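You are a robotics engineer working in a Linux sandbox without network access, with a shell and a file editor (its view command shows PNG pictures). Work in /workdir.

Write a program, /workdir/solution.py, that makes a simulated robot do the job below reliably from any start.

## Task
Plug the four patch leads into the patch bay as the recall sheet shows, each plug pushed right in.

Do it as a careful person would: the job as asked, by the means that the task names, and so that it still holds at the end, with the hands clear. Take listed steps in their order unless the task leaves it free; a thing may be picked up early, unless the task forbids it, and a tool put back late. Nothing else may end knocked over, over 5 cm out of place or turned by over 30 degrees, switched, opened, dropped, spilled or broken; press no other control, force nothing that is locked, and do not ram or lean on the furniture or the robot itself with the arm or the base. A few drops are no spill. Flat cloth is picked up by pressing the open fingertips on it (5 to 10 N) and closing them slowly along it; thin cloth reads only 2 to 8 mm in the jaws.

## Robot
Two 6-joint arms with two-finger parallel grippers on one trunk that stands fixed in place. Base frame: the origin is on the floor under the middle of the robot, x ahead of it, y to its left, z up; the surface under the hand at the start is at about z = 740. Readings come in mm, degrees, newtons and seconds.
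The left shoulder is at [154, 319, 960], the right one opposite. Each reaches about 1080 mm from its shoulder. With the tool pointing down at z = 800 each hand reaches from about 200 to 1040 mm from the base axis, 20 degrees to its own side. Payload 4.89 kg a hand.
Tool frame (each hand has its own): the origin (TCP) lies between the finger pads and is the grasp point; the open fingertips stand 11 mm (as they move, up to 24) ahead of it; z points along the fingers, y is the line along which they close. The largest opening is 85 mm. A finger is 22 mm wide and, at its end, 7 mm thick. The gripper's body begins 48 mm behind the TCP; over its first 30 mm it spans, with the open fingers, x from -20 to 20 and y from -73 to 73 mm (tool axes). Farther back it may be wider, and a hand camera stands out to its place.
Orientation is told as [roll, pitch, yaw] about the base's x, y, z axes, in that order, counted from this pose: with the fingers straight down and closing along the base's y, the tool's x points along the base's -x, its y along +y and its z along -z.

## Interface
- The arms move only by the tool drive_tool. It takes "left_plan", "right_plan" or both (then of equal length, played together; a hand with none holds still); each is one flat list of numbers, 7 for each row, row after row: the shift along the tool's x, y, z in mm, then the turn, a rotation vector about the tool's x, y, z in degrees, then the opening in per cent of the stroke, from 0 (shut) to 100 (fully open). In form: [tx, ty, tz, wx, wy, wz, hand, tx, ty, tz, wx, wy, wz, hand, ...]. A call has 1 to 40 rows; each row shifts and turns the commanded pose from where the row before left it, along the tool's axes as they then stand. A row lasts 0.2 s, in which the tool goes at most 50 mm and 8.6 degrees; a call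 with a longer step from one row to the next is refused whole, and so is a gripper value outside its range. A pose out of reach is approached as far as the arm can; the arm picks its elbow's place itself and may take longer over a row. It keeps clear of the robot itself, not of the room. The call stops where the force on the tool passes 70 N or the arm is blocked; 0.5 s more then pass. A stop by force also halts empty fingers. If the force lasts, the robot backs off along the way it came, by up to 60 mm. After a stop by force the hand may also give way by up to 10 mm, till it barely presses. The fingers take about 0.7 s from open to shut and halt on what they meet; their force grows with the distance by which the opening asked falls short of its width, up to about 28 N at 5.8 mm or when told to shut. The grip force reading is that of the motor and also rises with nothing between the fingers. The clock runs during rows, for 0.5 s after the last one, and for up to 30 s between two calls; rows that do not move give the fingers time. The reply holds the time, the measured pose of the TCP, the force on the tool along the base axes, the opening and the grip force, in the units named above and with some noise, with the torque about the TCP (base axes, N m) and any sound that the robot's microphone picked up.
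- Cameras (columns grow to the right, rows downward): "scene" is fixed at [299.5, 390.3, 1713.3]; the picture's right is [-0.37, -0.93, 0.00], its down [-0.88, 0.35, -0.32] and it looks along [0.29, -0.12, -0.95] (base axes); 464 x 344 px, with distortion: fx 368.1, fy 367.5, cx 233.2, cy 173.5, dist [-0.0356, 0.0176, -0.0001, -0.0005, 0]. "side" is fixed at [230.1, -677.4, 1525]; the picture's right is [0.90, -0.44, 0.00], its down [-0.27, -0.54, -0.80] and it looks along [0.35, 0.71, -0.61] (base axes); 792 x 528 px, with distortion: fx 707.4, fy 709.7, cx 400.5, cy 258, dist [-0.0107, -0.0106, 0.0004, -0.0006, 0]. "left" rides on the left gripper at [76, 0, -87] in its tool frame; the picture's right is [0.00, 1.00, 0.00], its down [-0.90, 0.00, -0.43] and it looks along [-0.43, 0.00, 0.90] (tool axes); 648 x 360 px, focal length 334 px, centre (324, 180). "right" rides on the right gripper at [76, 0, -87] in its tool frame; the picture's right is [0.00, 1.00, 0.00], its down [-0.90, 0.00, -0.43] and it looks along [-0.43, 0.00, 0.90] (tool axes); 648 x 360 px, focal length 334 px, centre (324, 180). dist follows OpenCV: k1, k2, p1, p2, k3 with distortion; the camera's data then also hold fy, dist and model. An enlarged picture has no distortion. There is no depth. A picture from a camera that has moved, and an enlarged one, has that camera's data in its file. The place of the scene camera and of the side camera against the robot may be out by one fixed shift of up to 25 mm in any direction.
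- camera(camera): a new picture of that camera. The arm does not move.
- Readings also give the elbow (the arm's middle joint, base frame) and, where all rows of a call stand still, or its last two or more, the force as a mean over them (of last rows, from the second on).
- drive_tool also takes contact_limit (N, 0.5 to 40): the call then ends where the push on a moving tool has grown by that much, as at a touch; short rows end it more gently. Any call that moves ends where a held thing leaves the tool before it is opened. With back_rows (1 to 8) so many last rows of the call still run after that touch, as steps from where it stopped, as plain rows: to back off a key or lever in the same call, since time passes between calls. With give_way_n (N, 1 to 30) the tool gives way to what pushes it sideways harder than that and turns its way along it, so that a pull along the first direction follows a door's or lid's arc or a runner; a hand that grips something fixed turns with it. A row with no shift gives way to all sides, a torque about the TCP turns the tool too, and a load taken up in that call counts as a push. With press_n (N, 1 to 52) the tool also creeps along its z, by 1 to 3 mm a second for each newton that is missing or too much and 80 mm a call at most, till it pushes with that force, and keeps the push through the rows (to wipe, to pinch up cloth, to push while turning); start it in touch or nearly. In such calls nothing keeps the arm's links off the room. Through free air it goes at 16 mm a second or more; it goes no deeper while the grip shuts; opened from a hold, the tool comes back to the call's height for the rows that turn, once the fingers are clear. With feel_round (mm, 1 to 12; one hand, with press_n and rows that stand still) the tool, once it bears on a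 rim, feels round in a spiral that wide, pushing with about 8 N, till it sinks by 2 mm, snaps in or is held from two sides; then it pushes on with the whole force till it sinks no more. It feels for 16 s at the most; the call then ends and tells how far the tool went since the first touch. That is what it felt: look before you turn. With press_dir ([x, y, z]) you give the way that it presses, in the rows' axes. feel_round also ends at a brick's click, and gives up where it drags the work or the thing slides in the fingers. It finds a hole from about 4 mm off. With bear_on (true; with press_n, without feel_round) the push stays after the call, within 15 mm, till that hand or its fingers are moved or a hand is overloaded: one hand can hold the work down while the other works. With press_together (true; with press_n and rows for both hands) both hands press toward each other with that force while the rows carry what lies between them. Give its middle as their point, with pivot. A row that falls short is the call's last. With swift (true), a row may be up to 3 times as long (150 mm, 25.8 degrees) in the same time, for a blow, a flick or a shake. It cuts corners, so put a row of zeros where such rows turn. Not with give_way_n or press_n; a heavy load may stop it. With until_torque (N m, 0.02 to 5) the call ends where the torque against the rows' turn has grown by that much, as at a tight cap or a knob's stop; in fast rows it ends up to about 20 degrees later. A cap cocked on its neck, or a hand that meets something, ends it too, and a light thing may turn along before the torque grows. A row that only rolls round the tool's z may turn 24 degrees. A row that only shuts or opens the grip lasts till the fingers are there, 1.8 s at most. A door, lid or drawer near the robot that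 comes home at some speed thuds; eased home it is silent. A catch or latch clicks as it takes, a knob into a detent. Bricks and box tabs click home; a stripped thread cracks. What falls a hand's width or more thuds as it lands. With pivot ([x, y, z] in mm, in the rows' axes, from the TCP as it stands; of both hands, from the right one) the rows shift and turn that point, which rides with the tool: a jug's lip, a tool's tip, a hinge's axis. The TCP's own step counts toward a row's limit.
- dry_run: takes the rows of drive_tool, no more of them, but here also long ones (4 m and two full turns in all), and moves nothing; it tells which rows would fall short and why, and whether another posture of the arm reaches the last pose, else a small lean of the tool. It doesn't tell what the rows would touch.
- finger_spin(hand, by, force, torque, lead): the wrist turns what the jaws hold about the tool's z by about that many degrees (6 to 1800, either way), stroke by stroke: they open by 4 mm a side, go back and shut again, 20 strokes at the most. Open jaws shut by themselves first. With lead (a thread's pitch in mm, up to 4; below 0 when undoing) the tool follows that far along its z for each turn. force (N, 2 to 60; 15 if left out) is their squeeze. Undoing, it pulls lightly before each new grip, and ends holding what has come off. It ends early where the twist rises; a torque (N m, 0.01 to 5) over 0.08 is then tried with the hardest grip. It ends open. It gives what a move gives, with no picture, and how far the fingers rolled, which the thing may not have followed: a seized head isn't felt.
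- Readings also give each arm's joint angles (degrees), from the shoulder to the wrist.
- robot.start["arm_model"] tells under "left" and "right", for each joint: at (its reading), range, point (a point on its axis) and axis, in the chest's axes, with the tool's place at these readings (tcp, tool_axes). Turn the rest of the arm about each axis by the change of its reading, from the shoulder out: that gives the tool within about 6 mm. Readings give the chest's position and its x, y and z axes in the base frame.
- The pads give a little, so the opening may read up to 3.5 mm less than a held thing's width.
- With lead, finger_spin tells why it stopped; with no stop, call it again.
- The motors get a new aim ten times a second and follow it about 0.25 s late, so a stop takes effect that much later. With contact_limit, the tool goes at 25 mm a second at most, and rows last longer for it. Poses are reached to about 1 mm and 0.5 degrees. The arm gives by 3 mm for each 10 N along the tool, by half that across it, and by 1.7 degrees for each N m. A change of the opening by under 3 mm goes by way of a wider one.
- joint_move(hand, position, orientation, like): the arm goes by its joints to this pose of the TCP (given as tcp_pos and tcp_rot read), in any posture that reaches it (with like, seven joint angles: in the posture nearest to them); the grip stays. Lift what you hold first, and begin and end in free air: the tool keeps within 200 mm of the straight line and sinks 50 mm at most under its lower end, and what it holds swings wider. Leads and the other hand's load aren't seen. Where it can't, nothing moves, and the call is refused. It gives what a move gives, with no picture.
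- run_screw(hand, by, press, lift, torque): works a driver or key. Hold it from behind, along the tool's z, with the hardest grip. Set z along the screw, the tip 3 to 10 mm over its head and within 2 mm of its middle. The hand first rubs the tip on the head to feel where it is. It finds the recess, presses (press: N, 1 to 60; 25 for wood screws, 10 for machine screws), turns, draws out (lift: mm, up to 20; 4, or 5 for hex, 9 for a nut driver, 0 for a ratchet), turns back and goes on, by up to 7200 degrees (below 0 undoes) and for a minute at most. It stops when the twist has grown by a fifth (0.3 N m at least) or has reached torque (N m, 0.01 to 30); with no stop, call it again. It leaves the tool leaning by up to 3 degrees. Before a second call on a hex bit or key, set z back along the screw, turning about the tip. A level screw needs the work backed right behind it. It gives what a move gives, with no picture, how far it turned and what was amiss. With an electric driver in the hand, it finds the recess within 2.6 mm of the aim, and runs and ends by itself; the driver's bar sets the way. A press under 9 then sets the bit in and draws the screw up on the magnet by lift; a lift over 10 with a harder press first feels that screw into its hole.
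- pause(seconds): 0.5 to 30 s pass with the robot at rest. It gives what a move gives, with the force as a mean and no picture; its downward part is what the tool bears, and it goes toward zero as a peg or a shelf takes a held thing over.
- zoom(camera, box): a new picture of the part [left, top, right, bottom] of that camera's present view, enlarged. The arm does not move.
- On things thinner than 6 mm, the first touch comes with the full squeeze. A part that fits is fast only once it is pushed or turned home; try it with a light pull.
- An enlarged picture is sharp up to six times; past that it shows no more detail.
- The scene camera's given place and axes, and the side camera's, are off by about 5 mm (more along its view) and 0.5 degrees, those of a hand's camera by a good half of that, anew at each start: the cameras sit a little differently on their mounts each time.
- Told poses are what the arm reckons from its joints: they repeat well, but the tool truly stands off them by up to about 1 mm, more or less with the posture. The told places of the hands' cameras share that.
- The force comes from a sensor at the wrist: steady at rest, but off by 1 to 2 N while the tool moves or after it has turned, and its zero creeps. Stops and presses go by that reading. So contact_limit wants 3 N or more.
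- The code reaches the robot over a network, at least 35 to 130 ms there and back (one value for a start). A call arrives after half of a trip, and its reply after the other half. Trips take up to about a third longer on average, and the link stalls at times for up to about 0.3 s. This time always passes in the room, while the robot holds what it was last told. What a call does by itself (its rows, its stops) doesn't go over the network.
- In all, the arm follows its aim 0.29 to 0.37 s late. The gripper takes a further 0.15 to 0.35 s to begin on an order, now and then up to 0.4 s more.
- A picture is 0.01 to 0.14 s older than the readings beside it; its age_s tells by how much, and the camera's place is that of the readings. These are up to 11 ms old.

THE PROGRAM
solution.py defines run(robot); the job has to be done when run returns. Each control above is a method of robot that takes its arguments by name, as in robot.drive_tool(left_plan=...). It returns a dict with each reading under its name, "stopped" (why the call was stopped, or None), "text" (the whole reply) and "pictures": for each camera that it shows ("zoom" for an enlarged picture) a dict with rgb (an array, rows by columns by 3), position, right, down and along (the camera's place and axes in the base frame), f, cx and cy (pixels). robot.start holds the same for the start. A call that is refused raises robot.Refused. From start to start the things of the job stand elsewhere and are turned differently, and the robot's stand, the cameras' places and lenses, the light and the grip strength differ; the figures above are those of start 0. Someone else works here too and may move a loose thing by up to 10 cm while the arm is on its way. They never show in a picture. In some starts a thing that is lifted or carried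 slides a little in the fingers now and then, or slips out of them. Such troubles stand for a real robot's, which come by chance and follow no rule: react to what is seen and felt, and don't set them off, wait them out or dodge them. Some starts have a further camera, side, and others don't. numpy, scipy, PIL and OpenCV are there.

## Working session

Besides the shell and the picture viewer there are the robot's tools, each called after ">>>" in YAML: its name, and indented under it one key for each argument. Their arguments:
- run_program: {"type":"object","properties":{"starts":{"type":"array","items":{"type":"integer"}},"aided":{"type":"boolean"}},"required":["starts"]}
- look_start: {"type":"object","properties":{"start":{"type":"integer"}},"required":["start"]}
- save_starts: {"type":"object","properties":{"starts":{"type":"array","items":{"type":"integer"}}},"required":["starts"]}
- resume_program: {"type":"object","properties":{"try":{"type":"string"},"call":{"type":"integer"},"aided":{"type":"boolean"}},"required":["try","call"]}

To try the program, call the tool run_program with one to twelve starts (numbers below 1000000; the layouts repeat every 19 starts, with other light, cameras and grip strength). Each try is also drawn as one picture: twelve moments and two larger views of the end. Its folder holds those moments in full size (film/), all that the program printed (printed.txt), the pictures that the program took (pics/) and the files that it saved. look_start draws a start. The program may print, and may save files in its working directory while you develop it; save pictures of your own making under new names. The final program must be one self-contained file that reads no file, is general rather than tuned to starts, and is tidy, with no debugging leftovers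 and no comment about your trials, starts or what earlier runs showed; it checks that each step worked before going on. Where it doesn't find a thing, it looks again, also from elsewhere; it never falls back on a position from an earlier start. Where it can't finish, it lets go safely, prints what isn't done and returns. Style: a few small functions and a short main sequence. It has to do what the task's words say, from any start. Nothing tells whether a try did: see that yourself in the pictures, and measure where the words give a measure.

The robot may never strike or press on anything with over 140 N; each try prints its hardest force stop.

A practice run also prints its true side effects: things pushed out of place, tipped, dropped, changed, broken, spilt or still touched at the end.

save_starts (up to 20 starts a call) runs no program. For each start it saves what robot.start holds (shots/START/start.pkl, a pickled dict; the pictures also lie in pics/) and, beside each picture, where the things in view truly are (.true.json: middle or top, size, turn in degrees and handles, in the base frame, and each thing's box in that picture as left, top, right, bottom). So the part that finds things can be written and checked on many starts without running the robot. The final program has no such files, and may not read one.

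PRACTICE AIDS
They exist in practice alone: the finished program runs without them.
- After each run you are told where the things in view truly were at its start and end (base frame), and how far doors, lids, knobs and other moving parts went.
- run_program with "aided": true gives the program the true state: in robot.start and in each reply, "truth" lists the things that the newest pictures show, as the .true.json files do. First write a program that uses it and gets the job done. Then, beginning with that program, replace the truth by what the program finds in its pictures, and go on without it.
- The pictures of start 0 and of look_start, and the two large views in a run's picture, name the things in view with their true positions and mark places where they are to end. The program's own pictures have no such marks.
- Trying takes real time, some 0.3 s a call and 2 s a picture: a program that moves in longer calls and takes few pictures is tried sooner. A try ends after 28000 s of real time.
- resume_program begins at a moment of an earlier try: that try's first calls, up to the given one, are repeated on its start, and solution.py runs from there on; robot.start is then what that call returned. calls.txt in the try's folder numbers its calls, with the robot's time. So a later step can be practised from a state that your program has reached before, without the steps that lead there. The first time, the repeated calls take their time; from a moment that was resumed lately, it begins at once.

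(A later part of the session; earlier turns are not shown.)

```bash
cd /workdir; ls -R runs/002_start0; cat runs/002_start0/calls.txt; head -c 2500 runs/002_start0/printed.txt; grep -h -o '{"name": "patch bay[^}]*}' -r runs/002_start0 | head; grep -o "{'name': 'patch bay[^}]*}" runs/002_start0/printed.txt | head -2
```

```text
runs/002_start0:
calls.txt
film
film.png
pics
printed.txt
solution.py

runs/002_start0/film:
00_0s.png
01_0s.png
02_6s.png
03_6s.png
04_6s.png
05_6s.png
06_11s.png
07_11s.png
08_11s.png
09_11s.png
10_11s.png
11_11s.png

runs/002_start0/pics:
000_left.json
000_left.png
000_right.json
000_right.png
000_scene.json
000_scene.png
000_side.json
000_side.png
001_zoom.json
001_zoom.png
002_zoom.json
002_zoom.png
006_left.json
006_left.png
007_zoom.json
007_zoom.png
009_left.json
009_left.png
011_left.json
011_left.png
012_zoom.json
012_zoom.png
014_side.json
014_side.png
015_zoom.json
015_zoom.png
1 0.1 s zoom
2 0.3 s zoom
3 2.0 s drive_tool
4 5.7 s drive_tool
5 5.8 s camera
6 5.9 s zoom
7 8.6 s drive_tool
8 8.7 s camera
9 10.5 s drive_tool
10 10.6 s camera
11 10.7 s zoom
12 10.8 s camera
13 11.0 s zoom
[{'name': 'red patch lead', 'centre': [734.0, 390.0, 744.0], 'corners': [[653.0, 411.0, 747.0], [657.0, 363.0, 747.0], [802.0, 381.0, 743.0], [801.0, 406.0, 742.0]], 'top_z': 747.0}, {'name': 'red plug', 'centre': [623.0, 363.0, 748.0], 'size': [14.0, 14.0, 72.0], 'yaw': -152.0, 'tilt': 92, 'foot_top_z': [740.0, 756.0]}, {'name': 'red plug', 'centre': [619.0, 410.0, 747.0], 'size': [14.0, 14.0, 72.0], 'yaw': 114.0, 'tilt': 90, 'foot_top_z': [740.0, 754.0]}, {'name': 'yellow patch lead', 'centre': [792.0, 533.0, 744.0], 'corners': [[709.0, 529.0, 747.0], [726.0, 484.0, 747.0], [857.0, 540.0, 742.0], [849.0, 566.0, 742.0]], 'top_z': 747.0}, {'name': 'yellow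 plug', 'centre': [694.0, 473.0, 747.0], 'size': [14.0, 14.0, 72.0], 'yaw': -98.0, 'tilt': 90, 'foot_top_z': [740.0, 754.0]}, {'name': 'yellow plug', 'centre': [677.0, 518.0, 747.0], 'size': [14.0, 14.0, 72.0], 'yaw': 124.0, 'tilt': 90, 'foot_top_z': [740.0, 754.0]}, {'name': 'blue patch lead', 'centre': [584.0, 335.0, 744.0], 'corners': [[552.0, 260.0, 747.0], [600.0, 254.0, 747.0], [606.0, 396.0, 742.0], [571.0, 394.0, 743.0]], 'top_z': 747.0}, {'name': 'blue plug', 'centre': [596.0, 221.0, 747.0], 'size': [14.0, 14.0, 72.0], 'yaw': -119.0, 'tilt': 90, 'foot_top_z': [740.0, 754.0]}, {'name': 'blue plug', 'centre': [548.0, 226.0, 747.0], 'size': [14.0, 14.0, 72.0], 'yaw': 156.0, 'tilt': 90, 'foot_top_z': [740.0, 754.0]}, {'name': 'green patch lead', 'centre': [537.0, 201.0, 744.0], 'corners': [[492.0, 132.0, 747.0], [538.0, 118.0, 747.0], [571.0, 250.0, 743.0], [532.0, 265.0, 743.0]], 'top_z': 747.0}, {'name': 'green plug', 'centre': [528.0, 85.0, 747.0], 'size': [14.0, 14.0, 72.0], 'yaw': -67.0, 'tilt': 90, 'foot_top_z': [740.0, 754.0]}, {'name': 'green plug', 'centre': [482.0, 99.0, 747.0], 'size': [14.0, 14.0, 72.0], 'yaw': -105.0, 'tilt': 90, 'foot_top_z': [740.0, 754.0]}, {'name': 'slider cap', 'centre': [540.0, -50.0, 747.0], 'size': [13.0, 20.0, 14.0], 'yaw': -90.0, 'tilt': 0, 'foot_top_z': [740.0, 754.0]}, {'name': 'thumb nut', 'centre': [475.0, -50.0, 747.0], 'size': [14.0, 14.0, 14.0], 'yaw': 90.0, 'tilt': 0, 'foot_top_z': [740.0, 754.0]}, {'name': 'oscillator module', 'centre': [670.0, -50.0, 763.0], 'size': [50.0, 132.0, 47.0], 'yaw': -90.0, 'tilt': 0, 'foot_top_z': [740.0, 787.0]}, {'name': 'thumb nut', 'centre': [540.0, -105.0, 747.0], 'size': [14.0, 14.0, 14.0], 'yaw': 90.0, 'tilt': 0, 'foot_top_z': [740.0, 754.0]}]
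3.84 times; it has an f, cx and cy of its own (348, 464, 3)
(348, 464, 3)
t
```

View /workdir/runs/002_start0/pics/001_zoom.png

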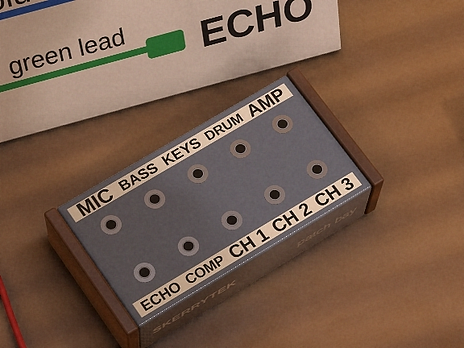

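View /workdir/runs/002_start0/pics/006_left.png

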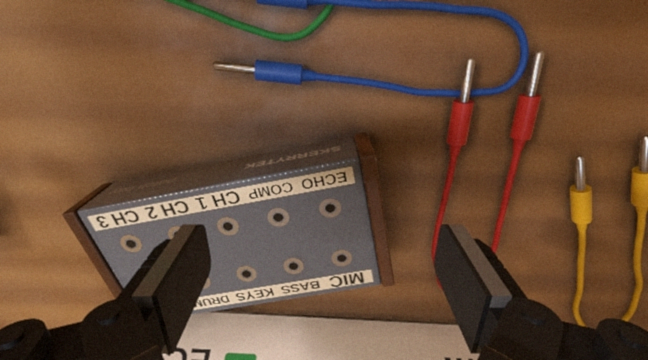

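View /workdir/runs/002_start0/pics/009_left.png

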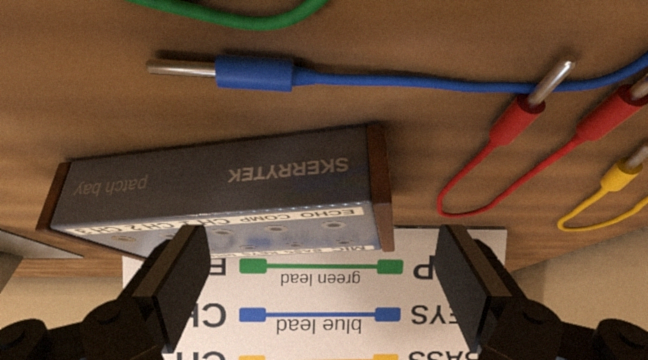

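View /workdir/runs/002_start0/pics/012_zoom.png

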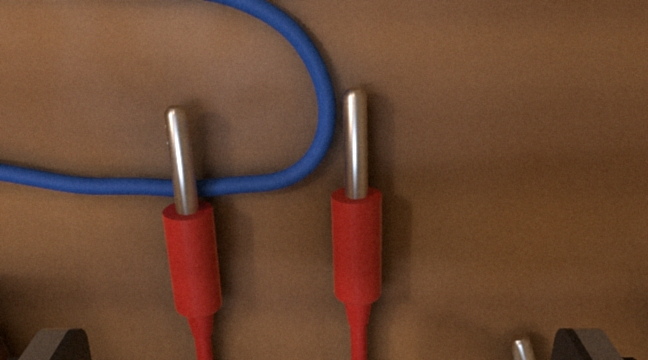

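View /workdir/runs/002_start0/pics/015_zoom.png

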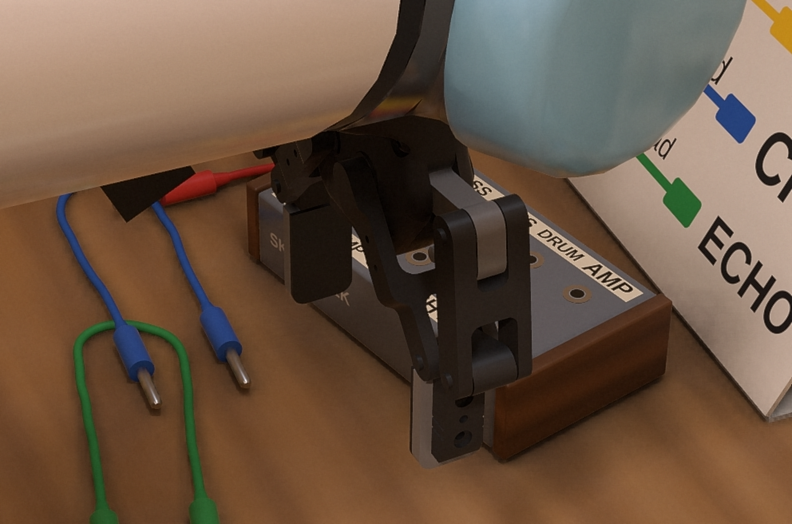

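View /workdir/runs/002_start0/film.png

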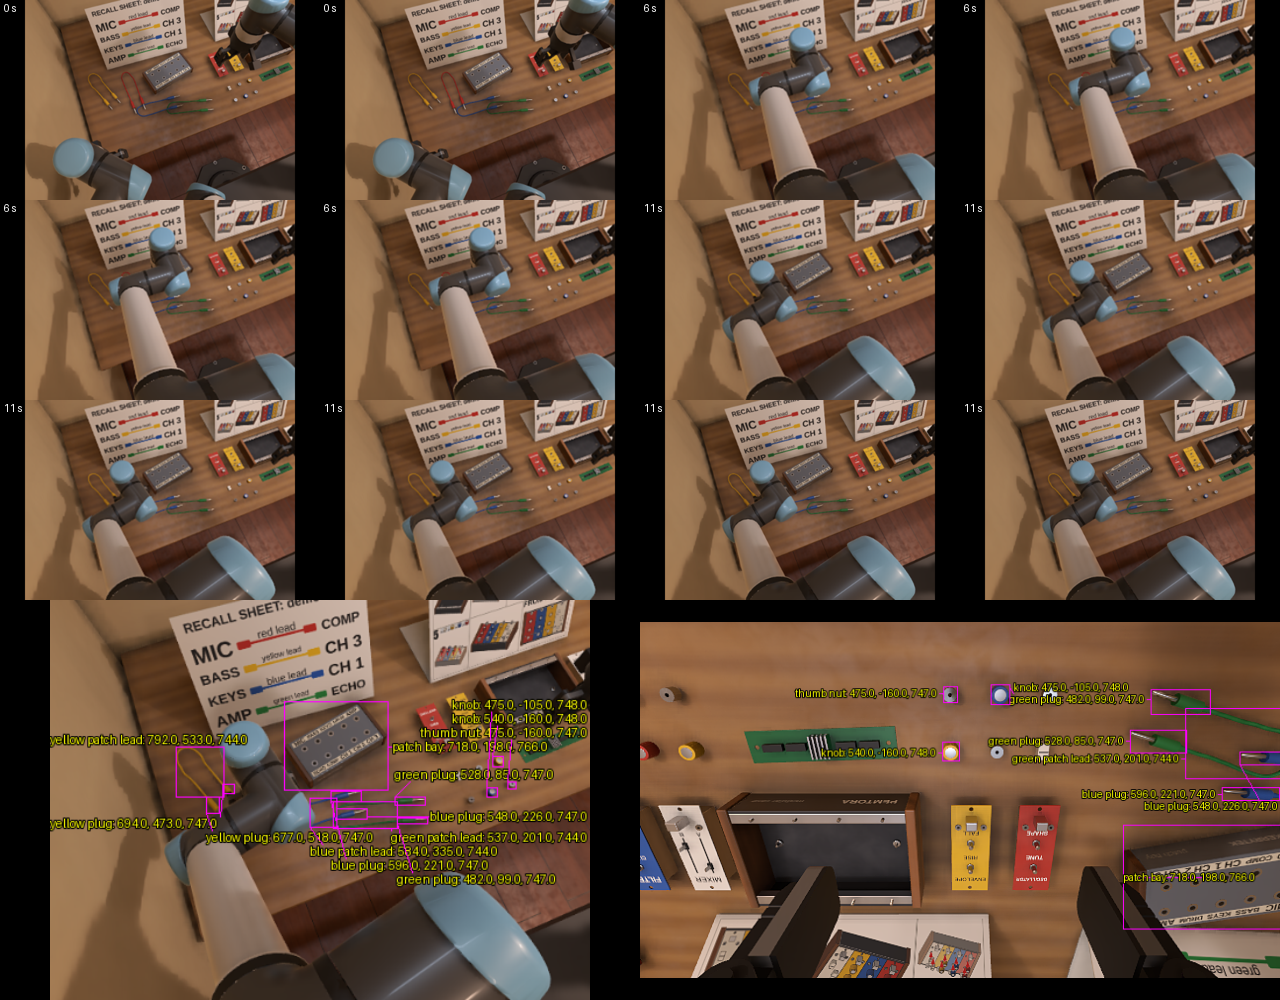

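```bash
cd /workdir; cat > dev/util.py <<'EOF'
import json, numpy as np, cv2, pickle, glob
def load(path):
    c=json.load(open(path[:-4]+'.json'))
    c={k:(np.array(v,float) if isinstance(v,list) else v) for k,v in c.items()}
    c['rgb']=cv2.imread(path)[...,::-1].copy()
    return c
def ray(c,u,v):
    return c['along']+c['right']*(u-c['cx'])/c['f']+c['down']*(v-c['cy'])/c.get('fy',c['f'])
def hit(c,u,v,z):
    r=ray(c,u,v); return c['position']+r*(z-c['position'][2])/r[2]
def save(n,im): cv2.imwrite(n,np.ascontiguousarray(im[...,::-1]) if im.ndim==3 else im)
EOF
grep -o "{'name': 'patch bay[^}]*}" runs/002_start0/printed.txt | head -2; cat runs/002_start0/pics/012_zoom.json runs/002_start0/pics/011_left.json; cd dev; python3 -c "
from util import *
np.set_printoptions(precision=1,suppress=True)
c=load('../runs/002_start0/pics/012_zoom.png')
for n,(u,v,z) in dict(tip=(355,89,747),bf=(357,189,747),bfl=(331,197,747),bfr=(382,197,747),br=(357,304,754),brl=(335,293,747),brr=(381,293,747),rel=(358,335,747),pl=(345,140,747),pr=(367,140,747),cl=(351,350,747),cr=(367,350,747)).items(): print(n,hit(c,u,v,z))
c=load('../runs/002_start0/pics/006_left.png')
for z in (788,790,792):
  print([hit(c,u,v,z) for u,v in [(329.5,208),(278.5,217),(227.5,226),(130.5,243.5),(342,258),(294,266),(246,274)]])
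c=load('../runs/002_start0/pics/001_zoom.png')
print([hit(c,u,v,790) for u,v in [(111,224.5),(155,199),(198,173.5),(240,148.5),(282.5,124),(145,272),(188.5,246),(232,220),(274.5,194.5),(317,169.5)]])
print([hit(c,u,v,792) for u,v in [(43,213),(297,69),(383,180),(126,335)]])
"

```

```text
{"position": [543.3, 401.0, 916.2], "right": [0.0027, 1.0, -0.0059], "down": [0.904, 0.0001, 0.4276], "along": [0.4276, -0.0065, -0.904], "f": 668.1, "cx": 324.0, "cy": 240.0, "age_s": 0.046}{"position": [543.4, 401.2, 916.2], "right": [0.0028, 1.0, -0.0066], "down": [0.9041, 0.0004, 0.4274], "along": [0.4274, -0.0072, -0.9041], "f": 334.1, "cx": 324.0, "cy": 180.0, "age_s": 0.05}tip [581.1 407.7 747. ]
bf [608.1 408.7 747. ]
bfl [610.4 401.7 747. ]
bfr [610.4 415.6 747. ]
br [639.9 409.1 754. ]
brl [640.4 402.9 747. ]
brr [640.4 416.3 747. ]
rel [654.9 409.9 747. ]
pl [594.4 405.4 747. ]
pr [594.4 411.1 747. ]
cl [660.3 407.9 747. ]
cr [660.3 412.7 747. ]
[array([678.5, 264.5, 788. ]), array([685.7, 229.3, 788. ]), array([693.1, 193.1, 788. ]), array([708. , 121.4, 788. ]), array([720.9, 273.9, 788. ]), array([728.4, 238.3, 788. ]), array([736. , 201.8, 788. ])]
[array([677.4, 264.4, 790. ]), array([684.5, 229.6, 790. ]), array([691.8, 193.8, 790. ]), array([706.6, 122.8, 790. ]), array([719.3, 273.8, 790. ]), array([726.7, 238.6, 790. ]), array([734.3, 202.4, 790. ])]
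[array([676.2, 264.4, 792. ]), array([683.2, 229.9, 792. ]), array([690.4, 194.5, 792. ]), array([705.1, 124.2, 792. ]), array([717.7, 273.7, 792. ]), array([725. , 238.8, 792. ]), array([732.5, 203. , 792. ])]
[array([724.1, 264.5, 790. ]), array([731.2, 227.7, 790. ]), array([738.8, 191.1, 790. ]), array([746.3, 154.9, 790. ]), array([753.4, 118. , 790. ]), array([680.5, 255.4, 790. ]), array([687.8, 219.1, 790. ]), array([695.2, 182.4, 790. ]), array([702.6, 146. , 790. ]), array([709.8, 109.4, 790. ])]
[array([749.7, 306.9, 792. ]), array([790.9,  90.3, 792. ]), array([683.4,  68.9, 792. ]), array([640.1, 285.4, 792. ])]
```

View /workdir/runs/002_start0/pics/007_zoom.png

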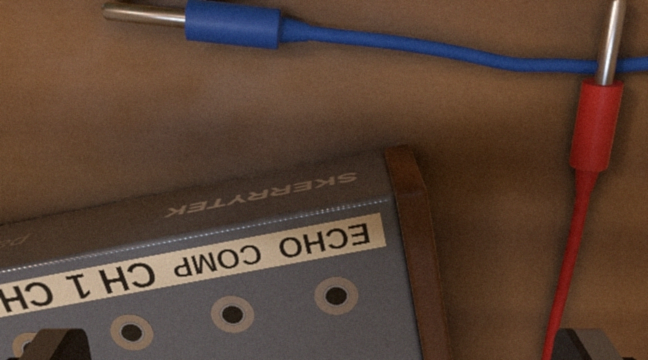

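```bash
cd /workdir; cat > dev/base.py <<'EOF'
import numpy as np, pickle, time
from scipy.spatial.transform import Rotation as Rot
np.set_printoptions(precision=1,suppress=True,linewidth=200)
R0=np.diag([-1.,1,-1]); UP=np.array([0,0,1.])
def rot(rpy): return Rot.from_euler('xyz',rpy,degrees=True).as_matrix()@R0
def unit(v): v=np.array(v,float); return v/np.linalg.norm(v)
def frame(z,x):
    z=unit(z); x=unit(np.array(x)-z*np.dot(x,z)); return np.column_stack([x,np.cross(z,x),z])
def az(a): return np.array([np.cos(np.radians(a)),np.sin(np.radians(a)),0])
class Hand:
    def __init__(s,robot,h):
        s.r=robot; s.h=h; s.st=robot.start; s.sync(); s.g=min(100,s.st[h+'_gripper_width']/.852)
    def sync(s): s.p,s.R=s.meas()
    def meas(s): return np.array(s.st[s.h+'_tcp_pos']),rot(s.st[s.h+'_tcp_rot'])
    def log(s,tag=''):
        st=s.st;h=s.h;p,R=s.meas()
        print(tag,'t',st['time'],h,'p',p,'err',p-s.p,'rerr',np.degrees(Rot.from_matrix(R@s.R.T).as_rotvec()),'F',st[h+'_force'],'T',st[h+'_wrist_torque'],'w',st[h+'_gripper_width'],st[h+'_gripper_force'],'J',np.round(st[h+'_joint angles']),'STOP' if st['stopped'] else '',st['stopped'] or '',[l for l in st['text'].split('\n') if not l.startswith(('left','right','chest','time'))])
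    def go(s,p=None,R=None,g=None,v=30,w=7,still=0,tag='',**kw):
        p=s.p if p is None else np.array(p,float); R=s.R if R is None else R
        if g is not None: s.g=g
        rv=Rot.from_matrix(s.R.T@R).as_rotvec()
        n=int(max(1,np.ceil(np.linalg.norm(p-s.p)/v),np.ceil(np.degrees(np.linalg.norm(rv))/w)))
        out=[];Q=s.R
        for i in range(n):
            out.append([float(x) for x in list(Q.T@(p-s.p)/n)+list(np.degrees(rv)/n)+[s.g]])
            Q=Q@Rot.from_rotvec(rv/n).as_matrix()
        out+=[[0.]*6+[float(s.g)]]*still
        for i in range(0,len(out),40):
            s.st=s.r.drive_tool(**{s.h+'_plan':sum(out[i:i+40],[])},**kw)
            if s.st['stopped']: break
        s.p,s.R=p,R
        s.log(tag)
        if s.st['stopped']: s.sync()
        return s.st
    def cam(s): return s.r.camera(camera=s.h)
def lookat(cam,target,up=UP):
    a=unit(np.array(target,float)-cam); 
    d=-unit(up-a*np.dot(up,a))
    z=0.9028*a-0.43*d; x=-0.43*a-0.9028*d
    R=frame(z,x); return np.array(cam)-R@[76,0,-87],R
def plugs(truth,col):
    L=[t for t in truth if t['name']==col+' patch lead'][0]
    out=[]
    for t in truth:
        if t['name']==col+' plug':
            c=np.array(t['centre']); e=min(L['corners'],key=lambda e:abs(np.linalg.norm(c-e)-34))
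            out.append((c,unit(c-e)))
    return out
EOF
cat dev/base.py - > solution.py <<'EOF'
def run(robot):
    L=Hand(robot,'left'); Rh=Hand(robot,'right')
    t0=time.time()
    pl=plugs(robot.start['truth'],'blue'); print(pl)
    p,R=lookat(np.array([640,-130,900.]),[690,200,800])
    Rh.go([560,-60,1000]); Rh.go(p,R,still=2); Rh.cam()
    L.go([690,200,900],rot([0,0,12]),still=1); L.go(still=3); L.cam()
    L.go([740,200,900],rot([0,10,12]),still=3); L.cam()
    L.go([680,260,900],rot([0,0,-50]),still=3); L.cam()
    L.go([680,150,900],rot([0,0,70]),still=3); L.cam()
    print('real',time.time()-t0)
    c,d=max(pl,key=lambda q:q[0][0]); d[2]=0; d=unit(d)
    th=np.radians(45)
    z=d*np.sin(th)-UP*np.cos(th); R=frame(z,UP)
    g=c-d*15; g[2]=747
    tcp=g-R@[-5.5,0,21.5]*[1,1,1]+[0,0,0]
    low=tcp+R@[-11,0,24]; print('low',low); tcp[2]+=741.5-low[2]
    L.go([600,280,900],rot([0,0,0]),g=35)
    L.go(tcp+[0,0,100],R,still=2); L.cam()
    L.go(tcp+[0,0,10],R,still=2); L.cam()
    L.go(tcp,R,v=3,still=2,contact_limit=5); L.cam()
    L.go(g=0,still=3); L.cam(); Rh.cam()
    L.go(tcp+[0,0,120],v=15,still=2); L.cam(); Rh.cam()
    a=az(12); R2=frame(a*np.cos(th)-UP*np.sin(th),-UP)
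    L.go([640,200,900],R2,v=15,w=5,still=2); L.cam(); Rh.cam(); robot.camera(camera='scene')
    robot.zoom(camera='left',box=[243,150,405,240+0])
    print(L.st['truth'])
    print('real',time.time()-t0)
EOF
```

```text
(no output)
```

>>> run_program:
  starts: [0]
  aided: true

```text
start 0: the program ran to its end; ended at 44 s after 30 calls; force stops 0; side effects: none; picture: runs/003_start0/film.png
truly, at the start (base frame, mm): red patch lead middle [734.0, 390.0, 744.0]; red plug middle [623.0, 363.0, 748.0], turned -152.0 degrees; red plug middle [619.0, 410.0, 747.0], turned 114.0 degrees; yellow patch lead middle [792.0, 533.0, 744.0]; yellow plug middle [694.0, 473.0, 747.0], turned -98.0 degrees; yellow plug middle [677.0, 518.0, 747.0], turned 124.0 degrees; blue patch lead middle [584.0, 335.0, 744.0]; blue plug middle [596.0, 221.0, 747.0], turned -119.0 degrees; blue plug middle [548.0, 226.0, 747.0], turned 156.0 degrees; green patch lead middle [537.0, 201.0, 744.0]; green plug middle [528.0, 85.0, 747.0], turned -67.0 degrees; green plug middle [482.0, 99.0, 747.0], turned -105.0 degrees; slider cap middle [540.0, -50.0, 747.0], turned -90.0 degrees; thumb nut middle [475.0, -50.0, 747.0], turned 90.0 degrees; oscillator module middle [670.0, -50.0, 763.0], turned -90.0 degrees; thumb nut middle [540.0, -105.0, 747.0], turned 90.0 degrees
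truly, at the end (base frame, mm): red patch lead middle [734.0, 390.0, 744.0]; red plug middle [623.0, 363.0, 748.0], turned -152.0 degrees; red plug middle [619.0, 410.0, 747.0], turned 114.0 degrees; yellow patch lead middle [792.0, 533.0, 744.0]; yellow plug middle [694.0, 473.0, 747.0], turned -98.0 degrees; yellow plug middle [677.0, 518.0, 747.0], turned 124.0 degrees; blue patch lead middle [584.0, 335.0, 744.0]; blue plug middle [596.0, 221.0, 747.0], turned -119.0 degrees; blue plug middle [548.0, 226.0, 747.0], turned 156.0 degrees; green patch lead middle [537.0, 201.0, 744.0]; green plug middle [528.0, 85.0, 747.0], turned -67.0 degrees; green plug middle [482.0, 99.0, 747.0], turned -105.0 degrees; oscillator module middle [670.0, -50.0, 763.0], turned -90.0 degrees; envelope module middle [670.0, -135.0, 763.0], turned -90.0 degrees; slider cap middle [540.0, -50.0, 747.0], turned -90.0 degrees; patch bay middle [718.0, 198.0, 766.0], turned -78.0 degrees
 16.  26.   0. 122. 189. 109.  20.]   []
[{'name': 'red patch lead', 'centre': [734.0, 390.0, 744.0], 'corners': [[653.0, 411.0, 747.0], [657.0, 363.0, 747.0], [802.0, 381.0, 743.0], [801.0, 406.0, 742.0]], 'top_z': 747.0}, {'name': 'red plug', 'centre': [623.0, 363.0, 748.0], 'size': [14.0, 14.0, 72.0], 'yaw': -152.0, 'tilt': 92, 'foot_top_z': [740.0, 756.0]}, {'name': 'red plug', 'centre': [619.0, 410.0, 747.0], 'size': [14.0, 14.0, 72.0], 'yaw': 114.0, 'tilt': 90, 'foot_top_z': [740.0, 754.0]}, {'name': 'yellow patch lead', 'centre': [792.0, 533.0, 744.0], 'corners': [[709.0, 529.0, 747.0], [726.0, 484.0, 747.0], [857.0, 540.0, 742.0], [849.0, 566.0, 742.0]], 'top_z': 747.0}, {'name': 'yellow plug', 'centre': [694.0, 473.0, 747.0], 'size': [14.0, 14.0, 72.0], 'yaw': -98.0, 'tilt': 90, 'foot_top_z': [740.0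, 754.0]}, {'name': 'yellow plug', 'centre': [677.0, 518.0, 747.0], 'size': [14.0, 14.0, 72.0], 'yaw': 124.0, 'tilt': 90, 'foot_top_z': [740.0, 754.0]}, {'name': 'blue patch lead', 'centre': [584.0, 335.0, 744.0], 'corners': [[552.0, 260.0, 747.0], [600.0, 254.0, 747.0], [606.0, 396.0, 742.0], [571.0, 394.0, 743.0]], 'top_z': 747.0}, {'name': 'blue plug', 'centre': [596.0, 221.0, 747.0], 'size': [14.0, 14.0, 72.0], 'yaw': -119.0, 'tilt': 90, 'foot_top_z': [740.0, 754.0]}, {'name': 'blue plug', 'centre': [548.0, 226.0, 747.0], 'size': [14.0, 14.0, 72.0], 'yaw': 156.0, 'tilt': 90, 'foot_top_z': [740.0, 754.0]}, {'name': 'green patch lead', 'centre': [537.0, 201.0, 744.0], 'corners': [[492.0, 132.0, 747.0], [538.0, 118.0, 747.0], [571.0, 250.0, 743.0], [532.0, 265.0, 743.0]], 'top_z': 747.0}, {'name': 'green plug', 'centre': [528.0, 85.0, 747.0], 'size': [14.0, 14.0, 72.0], 'yaw': -67.0, 'tilt': 90, 'foot_top_z': [740.0, 754.0]}, {'name': 'green plug', 'centre': [482.0, 99.0, 747.0], 'size': [14.0, 14.0, 72.0], 'yaw': -105.0, 'tilt': 90, 'foot_top_z': [740.0, 754.0]}, {'name': 'oscillator module', 'centre': [670.0, -50.0, 763.0], 'size': [50.0, 132.0, 47.0], 'yaw': -90.0, 'tilt': 0, 'foot_top_z': [740.0, 787.0]}, {'name': 'envelope module', 'centre': [670.0, -135.0, 763.0], 'size': [50.0, 132.0, 47.0], 'yaw': -90.0, 'tilt': 0, 'foot_top_z': [740.0, 787.0]}, {'name': 'slider cap', 'centre': [540.0, -50.0, 747.0], 'size': [13.0, 20.0, 14.0], 'yaw': -90.0, 'tilt': 0, 'foot_top_z': [740.0, 754.0]}, {'name': 'patch bay', 'centre': [718.0, 198.0, 766.0], 'size': [220.0, 112.0, 52.0], 'yaw': -78.0, 'tilt': 0, 'foot_top_z': [740.0, 792.0]}]
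real 49.08912444114685
```

```bash
cd /workdir; cut -c1-330 runs/003_start0/printed.txt; ls runs/003_start0/pics/*.png | xargs -n1 basename | tr '\n' ' '; cat > dev/mont.py <<'EOF'
import sys,cv2,numpy as np,glob,os
# mont.py rundir cols scale names...
d=sys.argv[1]; cols=int(sys.argv[2]); sc=float(sys.argv[3]); names=sys.argv[4:]
fs=[]
for n in names: fs+=sorted(glob.glob(f'{d}/pics/{n}*.png')) or sorted(glob.glob(f'{d}/{n}*.png'))
W,H=int(648*sc),int(360*sc); ims=[]
for f in fs:
    im=cv2.imread(f); s=min(W/im.shape[1],H/im.shape[0]); im=cv2.resize(im,None,fx=s,fy=s,interpolation=cv2.INTER_AREA)
    o=np.zeros((H,W,3),np.uint8); o[:min(H,im.shape[0]),:min(W,im.shape[1])]=im[:H,:W]
    cv2.putText(o,os.path.basename(f)[:-4],(3,14),0,0.45,(0,255,255),1); ims.append(o)
while len(ims)%cols: ims.append(ims[0]*0)
cv2.imwrite('/workdir/dev/m.png',np.vstack([np.hstack(ims[i:i+cols]) for i in range(0,len(ims),cols)]))
EOF
python3 dev/mont.py runs/003_start0 3 0.8 00[1-9] 01 02 03
```

```text
[(array([596., 221., 747.]), array([-0.1, -1. ,  0. ])), (array([548., 226., 747.]), array([-0.1, -1. ,  0. ]))]
 t 1.6 right p [ 560.2  -59.7 1000.6] err [0.2 0.3 0.6] rerr [0.1 0.  0. ] F [0.4, 0.2, -0.4] T [-0.04, 0.06, 0.01] w 85.2 0.0 J [ 23.  18.   0.  91. 108.  90.  23.]   []
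 t 5.7 right p [642.5 -37.8 858.7] err [-12.1  -4.3  20.5] rerr [-10.3  -9.    9.1] F [3.9, -0.1, -2.9] T [0.41, -0.08, 0.43] w 85.2 0.0 J [  1.  46.   0. 104. 120.   1.  50.]   []
 t 10.0 left p [689.6 199.9 899.3] err [-0.4 -0.1 -0.7] rerr [ 0.1 -0.1 -0.2] F [-0.1, -0.3, -0.3] T [0.04, -0.01, 0.01] w 85.2 0.0 J [  8.  30.   0.  89. 119.  90.  20.]   []
 t 11.6 left p [689.8 199.8 899.4] err [-0.2 -0.2 -0.6] rerr [ 0.1 -0.1 -0.1] F [0.1, -0.6, 0.2] T [0.09, 0.02, 0.0] w 85.2 0.0 J [  8.  30.   0.  89. 119.  90.  20.]   []
 t 13.4 left p [739.5 199.7 899.8] err [-0.5 -0.3 -0.2] rerr [ 0.2 -0.1 -0.1] F [-0.5, -0.3, 0.2] T [0.05, -0.09, 0.0] w 85.2 0.1 J [  6.  40.   0.  70. 100.  87.  18.]   []
 t 16.7 left p [680.3 259.8 899.5] err [ 0.3 -0.2 -0.5] rerr [0.  0.3 0.2] F [1.0, -0.2, -0.5] T [0.05, 0.14, -0.05] w 85.2 0.0 J [  2.  26.   0.  94. 120.  90. -47.]   []
 t 21.8 left p [680.4 150.3 899.5] err [ 0.4  0.3 -0.5] rerr [-0.1  0.3  0.1] F [-0.7, 0.2, 0.5] T [-0.06, -0.11, 0.05] w 85.2 0.1 J [ 12.  31.   0.  87. 118.  90.  82.]   []
real 22.619731187820435
low [598.1 238.  741.3]
 t 24.9 left p [599.5 280.1 900.1] err [-0.5  0.1  0.1] rerr [-0.   0.1  0.1] F [-0.4, 0.1, 0.4] T [0.0, -0.05, -0.01] w 29.6 0.0 J [  1.  16.   0. 109. 125.  90.   1.]   []
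 t 28.8 left p [598.7 246.7 865.9] err [-0.5 -0.4 -0.3] rerr [-0.  0.  0.] F [-0.7, -0.2, 1.5] T [0.13, -0.14, 0.09] w 29.6 0.1 J [-14.  24.   0. 111. 116.  48.  62.]   []
 t 30.7 left p [598.8 247.  780.1] err [-0.4 -0.1  3.9] rerr [ 0.4 -1.5  0. ] F [-5.0, -2.3, 14.8] T [0.36, -0.84, 0.08] w 29.2 0.1 J [-14.  34.   0. 114. 130.  48.  62.]   []
 t 32.0 left p [599.  246.9 779.5] err [-0.2 -0.2 13.3] rerr [ 0.6 -2.2  0. ] F [-1.3, -0.6, 0.6] T [-0.04, -0.05, -0.03] w 29.6 0.0 J [-14.  33.   0. 115. 131.  48.  62.] STOP stopped in row 3 (left hand): the force on the tool changed by as much as was asked; the commanded pose now lies on the row's line, as far along as the t
 t 34.4 left p [599.1 246.9 779.9] err [0.1 0.  0.4] rerr [-0.2  0.3  0. ] F [0.2, 0.5, 0.0] T [-0.04, 0.01, -0.03] w 0.0 22.2 J [-14.  33.   0. 115. 131.  48.  62.]   []
 t 37.4 left p [600.3 247.3 886.9] err [1.1 0.2 0.7] rerr [-0.2  0.3  0. ] F [-0.1, 0.1, -0.4] T [-0.05, -0.02, -0.02] w 0.0 22.3 J [-14.  22.   0. 111. 116.  48.  62.]   []
 t 43.2 left p [641.7 200.6 900.4] err [1.7 0.6 0.4] rerr [-0.   0.7  0.1] F [0.9, 0.8, -0.5] T [-0.06, 0.1, -0.01] w 0.0 22.7 J [ 16.  26.   0. 122. 189. 109.  20.]   []
[{'name': 'red patch lead', 'centre': [734.0, 390.0, 744.0], 'corners': [[653.0, 411.0, 747.0], [657.0, 363.0, 747.0], [802.0, 381.0, 743.0], [801.0, 406.0, 742.0]], 'top_z': 747.0}, {'name': 'red plug', 'centre': [623.0, 363.0, 748.0], 'size': [14.0, 14.0, 72.0], 'yaw': -152.0, 'tilt': 92, 'foot_top_z': [740.0, 756.0]}, {'name'
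real 49.08912444114685
000_left.png 000_right.png 000_scene.png 000_side.png 004_right.png 008_left.png 010_left.png 013_left.png 016_left.png 020_left.png 022_left.png 024_left.png 027_left.png 028_right.png 030_left.png 031_right.png 034_left.png 035_right.png 036_scene.png 037_zoom.png 
```

View /workdir/dev/m.png

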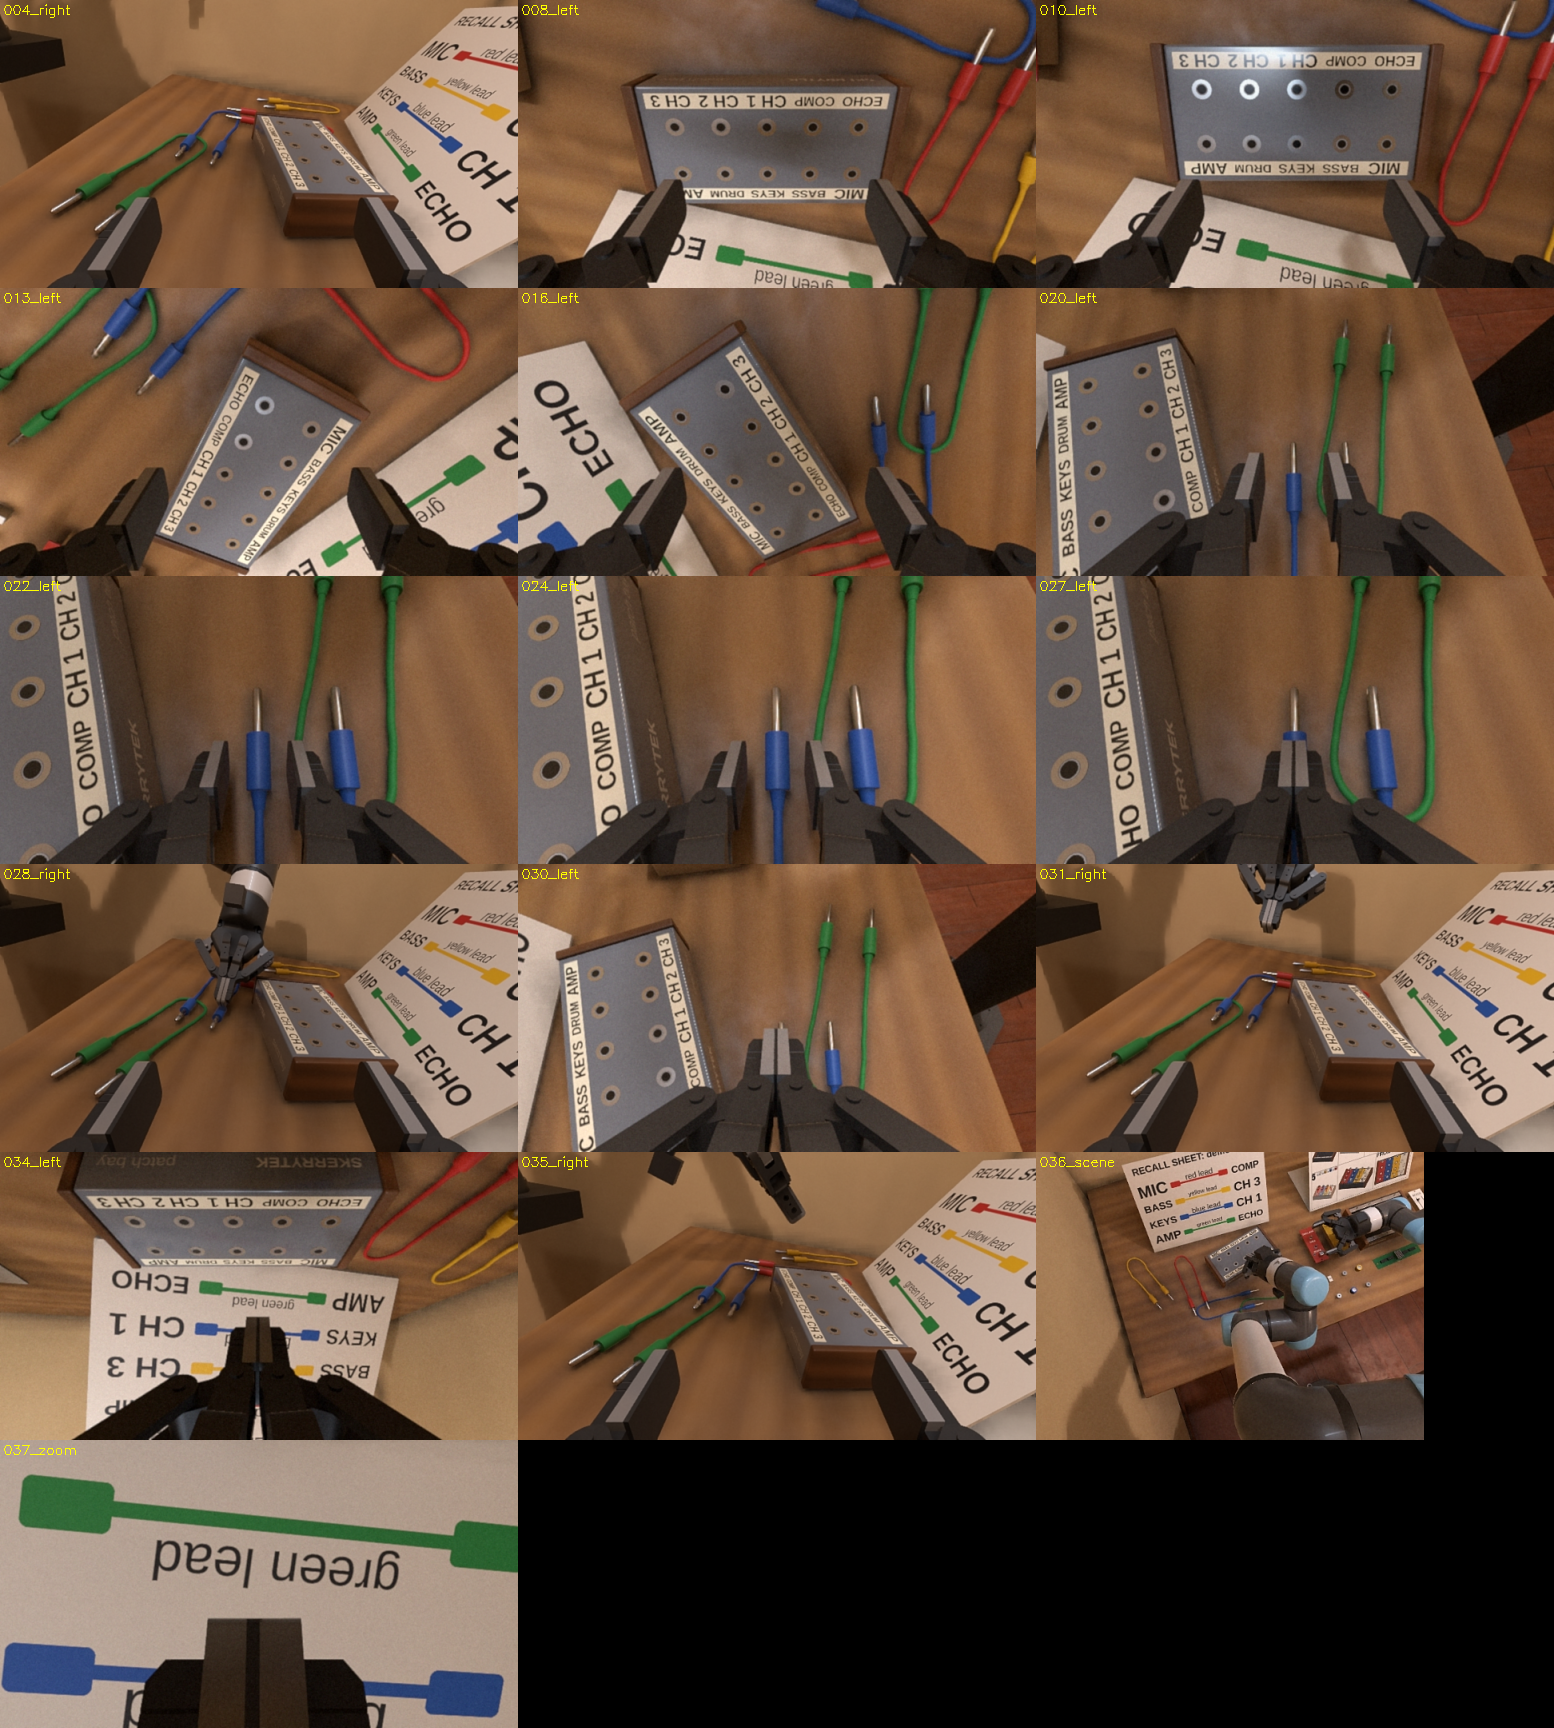

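```bash
cd /workdir/dev; cat > geo1.py <<'EOF'
from util import *
from scipy.optimize import least_squares
from scipy.spatial.transform import Rotation as Rot
np.set_printoptions(precision=2,suppress=True,linewidth=200)
def proj(c,P):
    Q=P-c['position']; z=Q@c['along']
    return np.stack([c['cx']+c['f']*(Q@c['right'])/z,c['cy']+c['f']*(Q@c['down'])/z],-1)
def holes(x,y,z,a,pu=36,pv=44,off=0):
    u=np.array([np.cos(a),np.sin(a),0]); v=np.array([-u[1],u[0],0])
    return np.array([[x,y,z]+u*(r*pv/2)+v*(2-k)*pu for r in(1,-1) for k in range(5)])
H=holes(718,198,792,np.radians(12))
obs=[]
for n in ['008','010','013','016','020','034']:
    c=load(f'../runs/003_start0/pics/{n}_left.png')
    g=c['rgb'].astype(np.float32).mean(2)
    for i,P in enumerate(H):
        s=np.arange(-12,12.01,.2); X,Y=np.meshgrid(s,s)
        uv=proj(c,np.stack([P[0]+X,P[1]+Y,0*X+P[2]],-1)).astype(np.float32)
        if uv.min()<0 or uv[...,0].max()>647 or uv[...,1].max()>359: continue
        p=cv2.remap(g,uv[...,0],uv[...,1],cv2.INTER_CUBIC)
        b=cv2.GaussianBlur(p,(0,0),8); j=np.unravel_index(b[25:-25,25:-25].argmin(),(71,71)); j=(j[0]+25,j[1]+25)
        r=np.hypot(X-X[j],Y-Y[j]); lo=np.median(p[r<2]); hi=np.median(p[(r>5)&(r<7)])
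        w=np.clip((hi-p)/(hi-lo)*2-.5,0,1)*(r<6)
        q=np.array([(w*X).sum()/w.sum(),(w*Y).sum()/w.sum(),0])
        rad=np.sqrt(w.sum()*.04/np.pi)
        if hi-lo>30 and 3<rad<4.6: obs.append((c,i,proj(c,P+q)))
        if i in(2,7): print(n,i,q,round(rad,2),lo,hi)
print(len(obs))
def res(x):
    Hh=holes(*x[:6]); out=[]
    for c,i,uv in obs:
        A=np.column_stack([c['right'],c['down'],c['along']])
        B=A@Rot.from_rotvec(np.radians(x[9:12])).as_matrix()
        cc=dict(c,position=c['position']+A@x[6:9],right=B[:,0],down=B[:,1],along=B[:,2])
        out.append(proj(cc,Hh[i])+x[12]-uv)
    return np.r_[np.ravel(out),x[6:9]/3*.3,x[9:12]/.3*.3,x[12]*100]
r=least_squares(res,[718,198,792,.2,36,44]+[0]*7,loss='soft_l1',f_scale=.5)
print(r.x,np.degrees(r.x[3]),np.std(r.fun))
EOF
python3 geo1.py
```

```text
008 2 [-5.74 -2.35  0.  ] 3.1 29.388374 113.17605
008 7 [-4.23 -1.74  0.  ] 3.16 19.844276 80.88239
010 2 [-4.21 -2.4   0.  ] 3.18 16.872705 112.14967
010 7 [-2.99 -1.3   0.  ] 4.05 42.718643 187.629
013 2 [-5.57  3.02  0.  ] 3.09 34.548153 128.36746
013 7 [-4.34  3.64  0.  ] 3.17 31.48001 119.80804
016 2 [-2.81 -6.3   0.  ] 3.09 25.290499 94.23033
016 7 [-1.35 -5.68  0.  ] 3.29 27.281378 94.01155
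020 2 [-3.7  -3.87  0.  ] 3.28 30.62928 111.52307
020 7 [-2.67 -3.42  0.  ] 3.35 25.790794 110.905304
034 2 [-8.25 -2.76  0.  ] 3.29 48.189003 119.44324
034 7 [-6.09 -1.96  0.  ] 3.32 39.53933 115.06502
53
[717.22 197.26 790.35   0.2   37.03  43.94   0.8    3.14  -4.12   0.02   0.04   0.02  -0.  ] 11.636865818329483 0.26009893118404237
```

```bash
cd /workdir; cat dev/base.py - > solution.py <<'EOF'
def run(robot):
    L=Hand(robot,'left'); Rh=Hand(robot,'right')
    pl=plugs(robot.start['truth'],'green'); print(pl)
    p,R=lookat(np.array([660,-200,900.]),[660,200,820],up=np.array([-.3,0,1.]))
    Rh.go([560,-100,1000]); Rh.go(p,R,still=2)
    c,d=max(pl,key=lambda q:q[0][0]); d[2]=0; d=unit(d)
    th=np.radians(45)
    z=d*np.sin(th)-UP*np.cos(th); R=frame(z,UP)
    g=c-d*16; g[2]=741.5
    tcp=g-R@[-11,0,24]
    L.go([600,280,900],rot([0,0,0]),g=35)
    L.go(tcp+[0,0,100],R,still=2)
    L.go(tcp+[0,0,10],R,still=2)
    L.go(tcp,R,v=3,still=2,contact_limit=5); L.cam()
    L.go(g=0,still=3); L.cam()
    print('plug in tool',R.T@(c-L.meas()[0]))
    ct=R.T@(c-L.meas()[0]); ct[1]=0; dt=R.T@d
    L.go(tcp+[0,0,120],v=15,still=2); L.cam(); Rh.cam()
    a=az(12); R2=frame(a*np.cos(th)-UP*np.sin(th),-UP)
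    hole=np.array([718,198,792.])+a*22-az(102)*72
    at=lambda h: hole+UP*h-R2@(ct+dt*36)
    L.go(at(60)-a*60,R2,v=15,w=5,still=2); L.cam(); Rh.cam()
    L.go(at(8),v=15,still=4); L.cam(); Rh.cam(); robot.camera(camera='scene')
    robot.zoom(camera='left',box=[216,120,432,240]); robot.zoom(camera='right',box=[216,120,432,240])
    for h in [2,-2,-6,-10,-14,-18,-21,-24,-26,-28,-30,-32,-34]:
        st=L.go(at(h),v=3,still=2,tag=str(h))
        if abs(st['left_force'][2])>35: break
    L.cam(); Rh.cam();robot.zoom(camera='right',box=[216,120,432,240])
    print([t for t in L.st['truth'] if 'green' in t['name'] or 'bay' in t['name']])
    L.go(g=35,still=3)
    L.go(L.p-R2[:,2]*100,still=2); L.cam(); Rh.cam()
    L.go([400,450,1000],rot([0,0,0])); robot.zoom(camera='scene',box=[150,60,350,210]); Rh.cam()
    print([t for t in L.st['truth'] if 'green' in t['name'] or 'bay' in t['name']])
EOF
```

```text
(no output)
```

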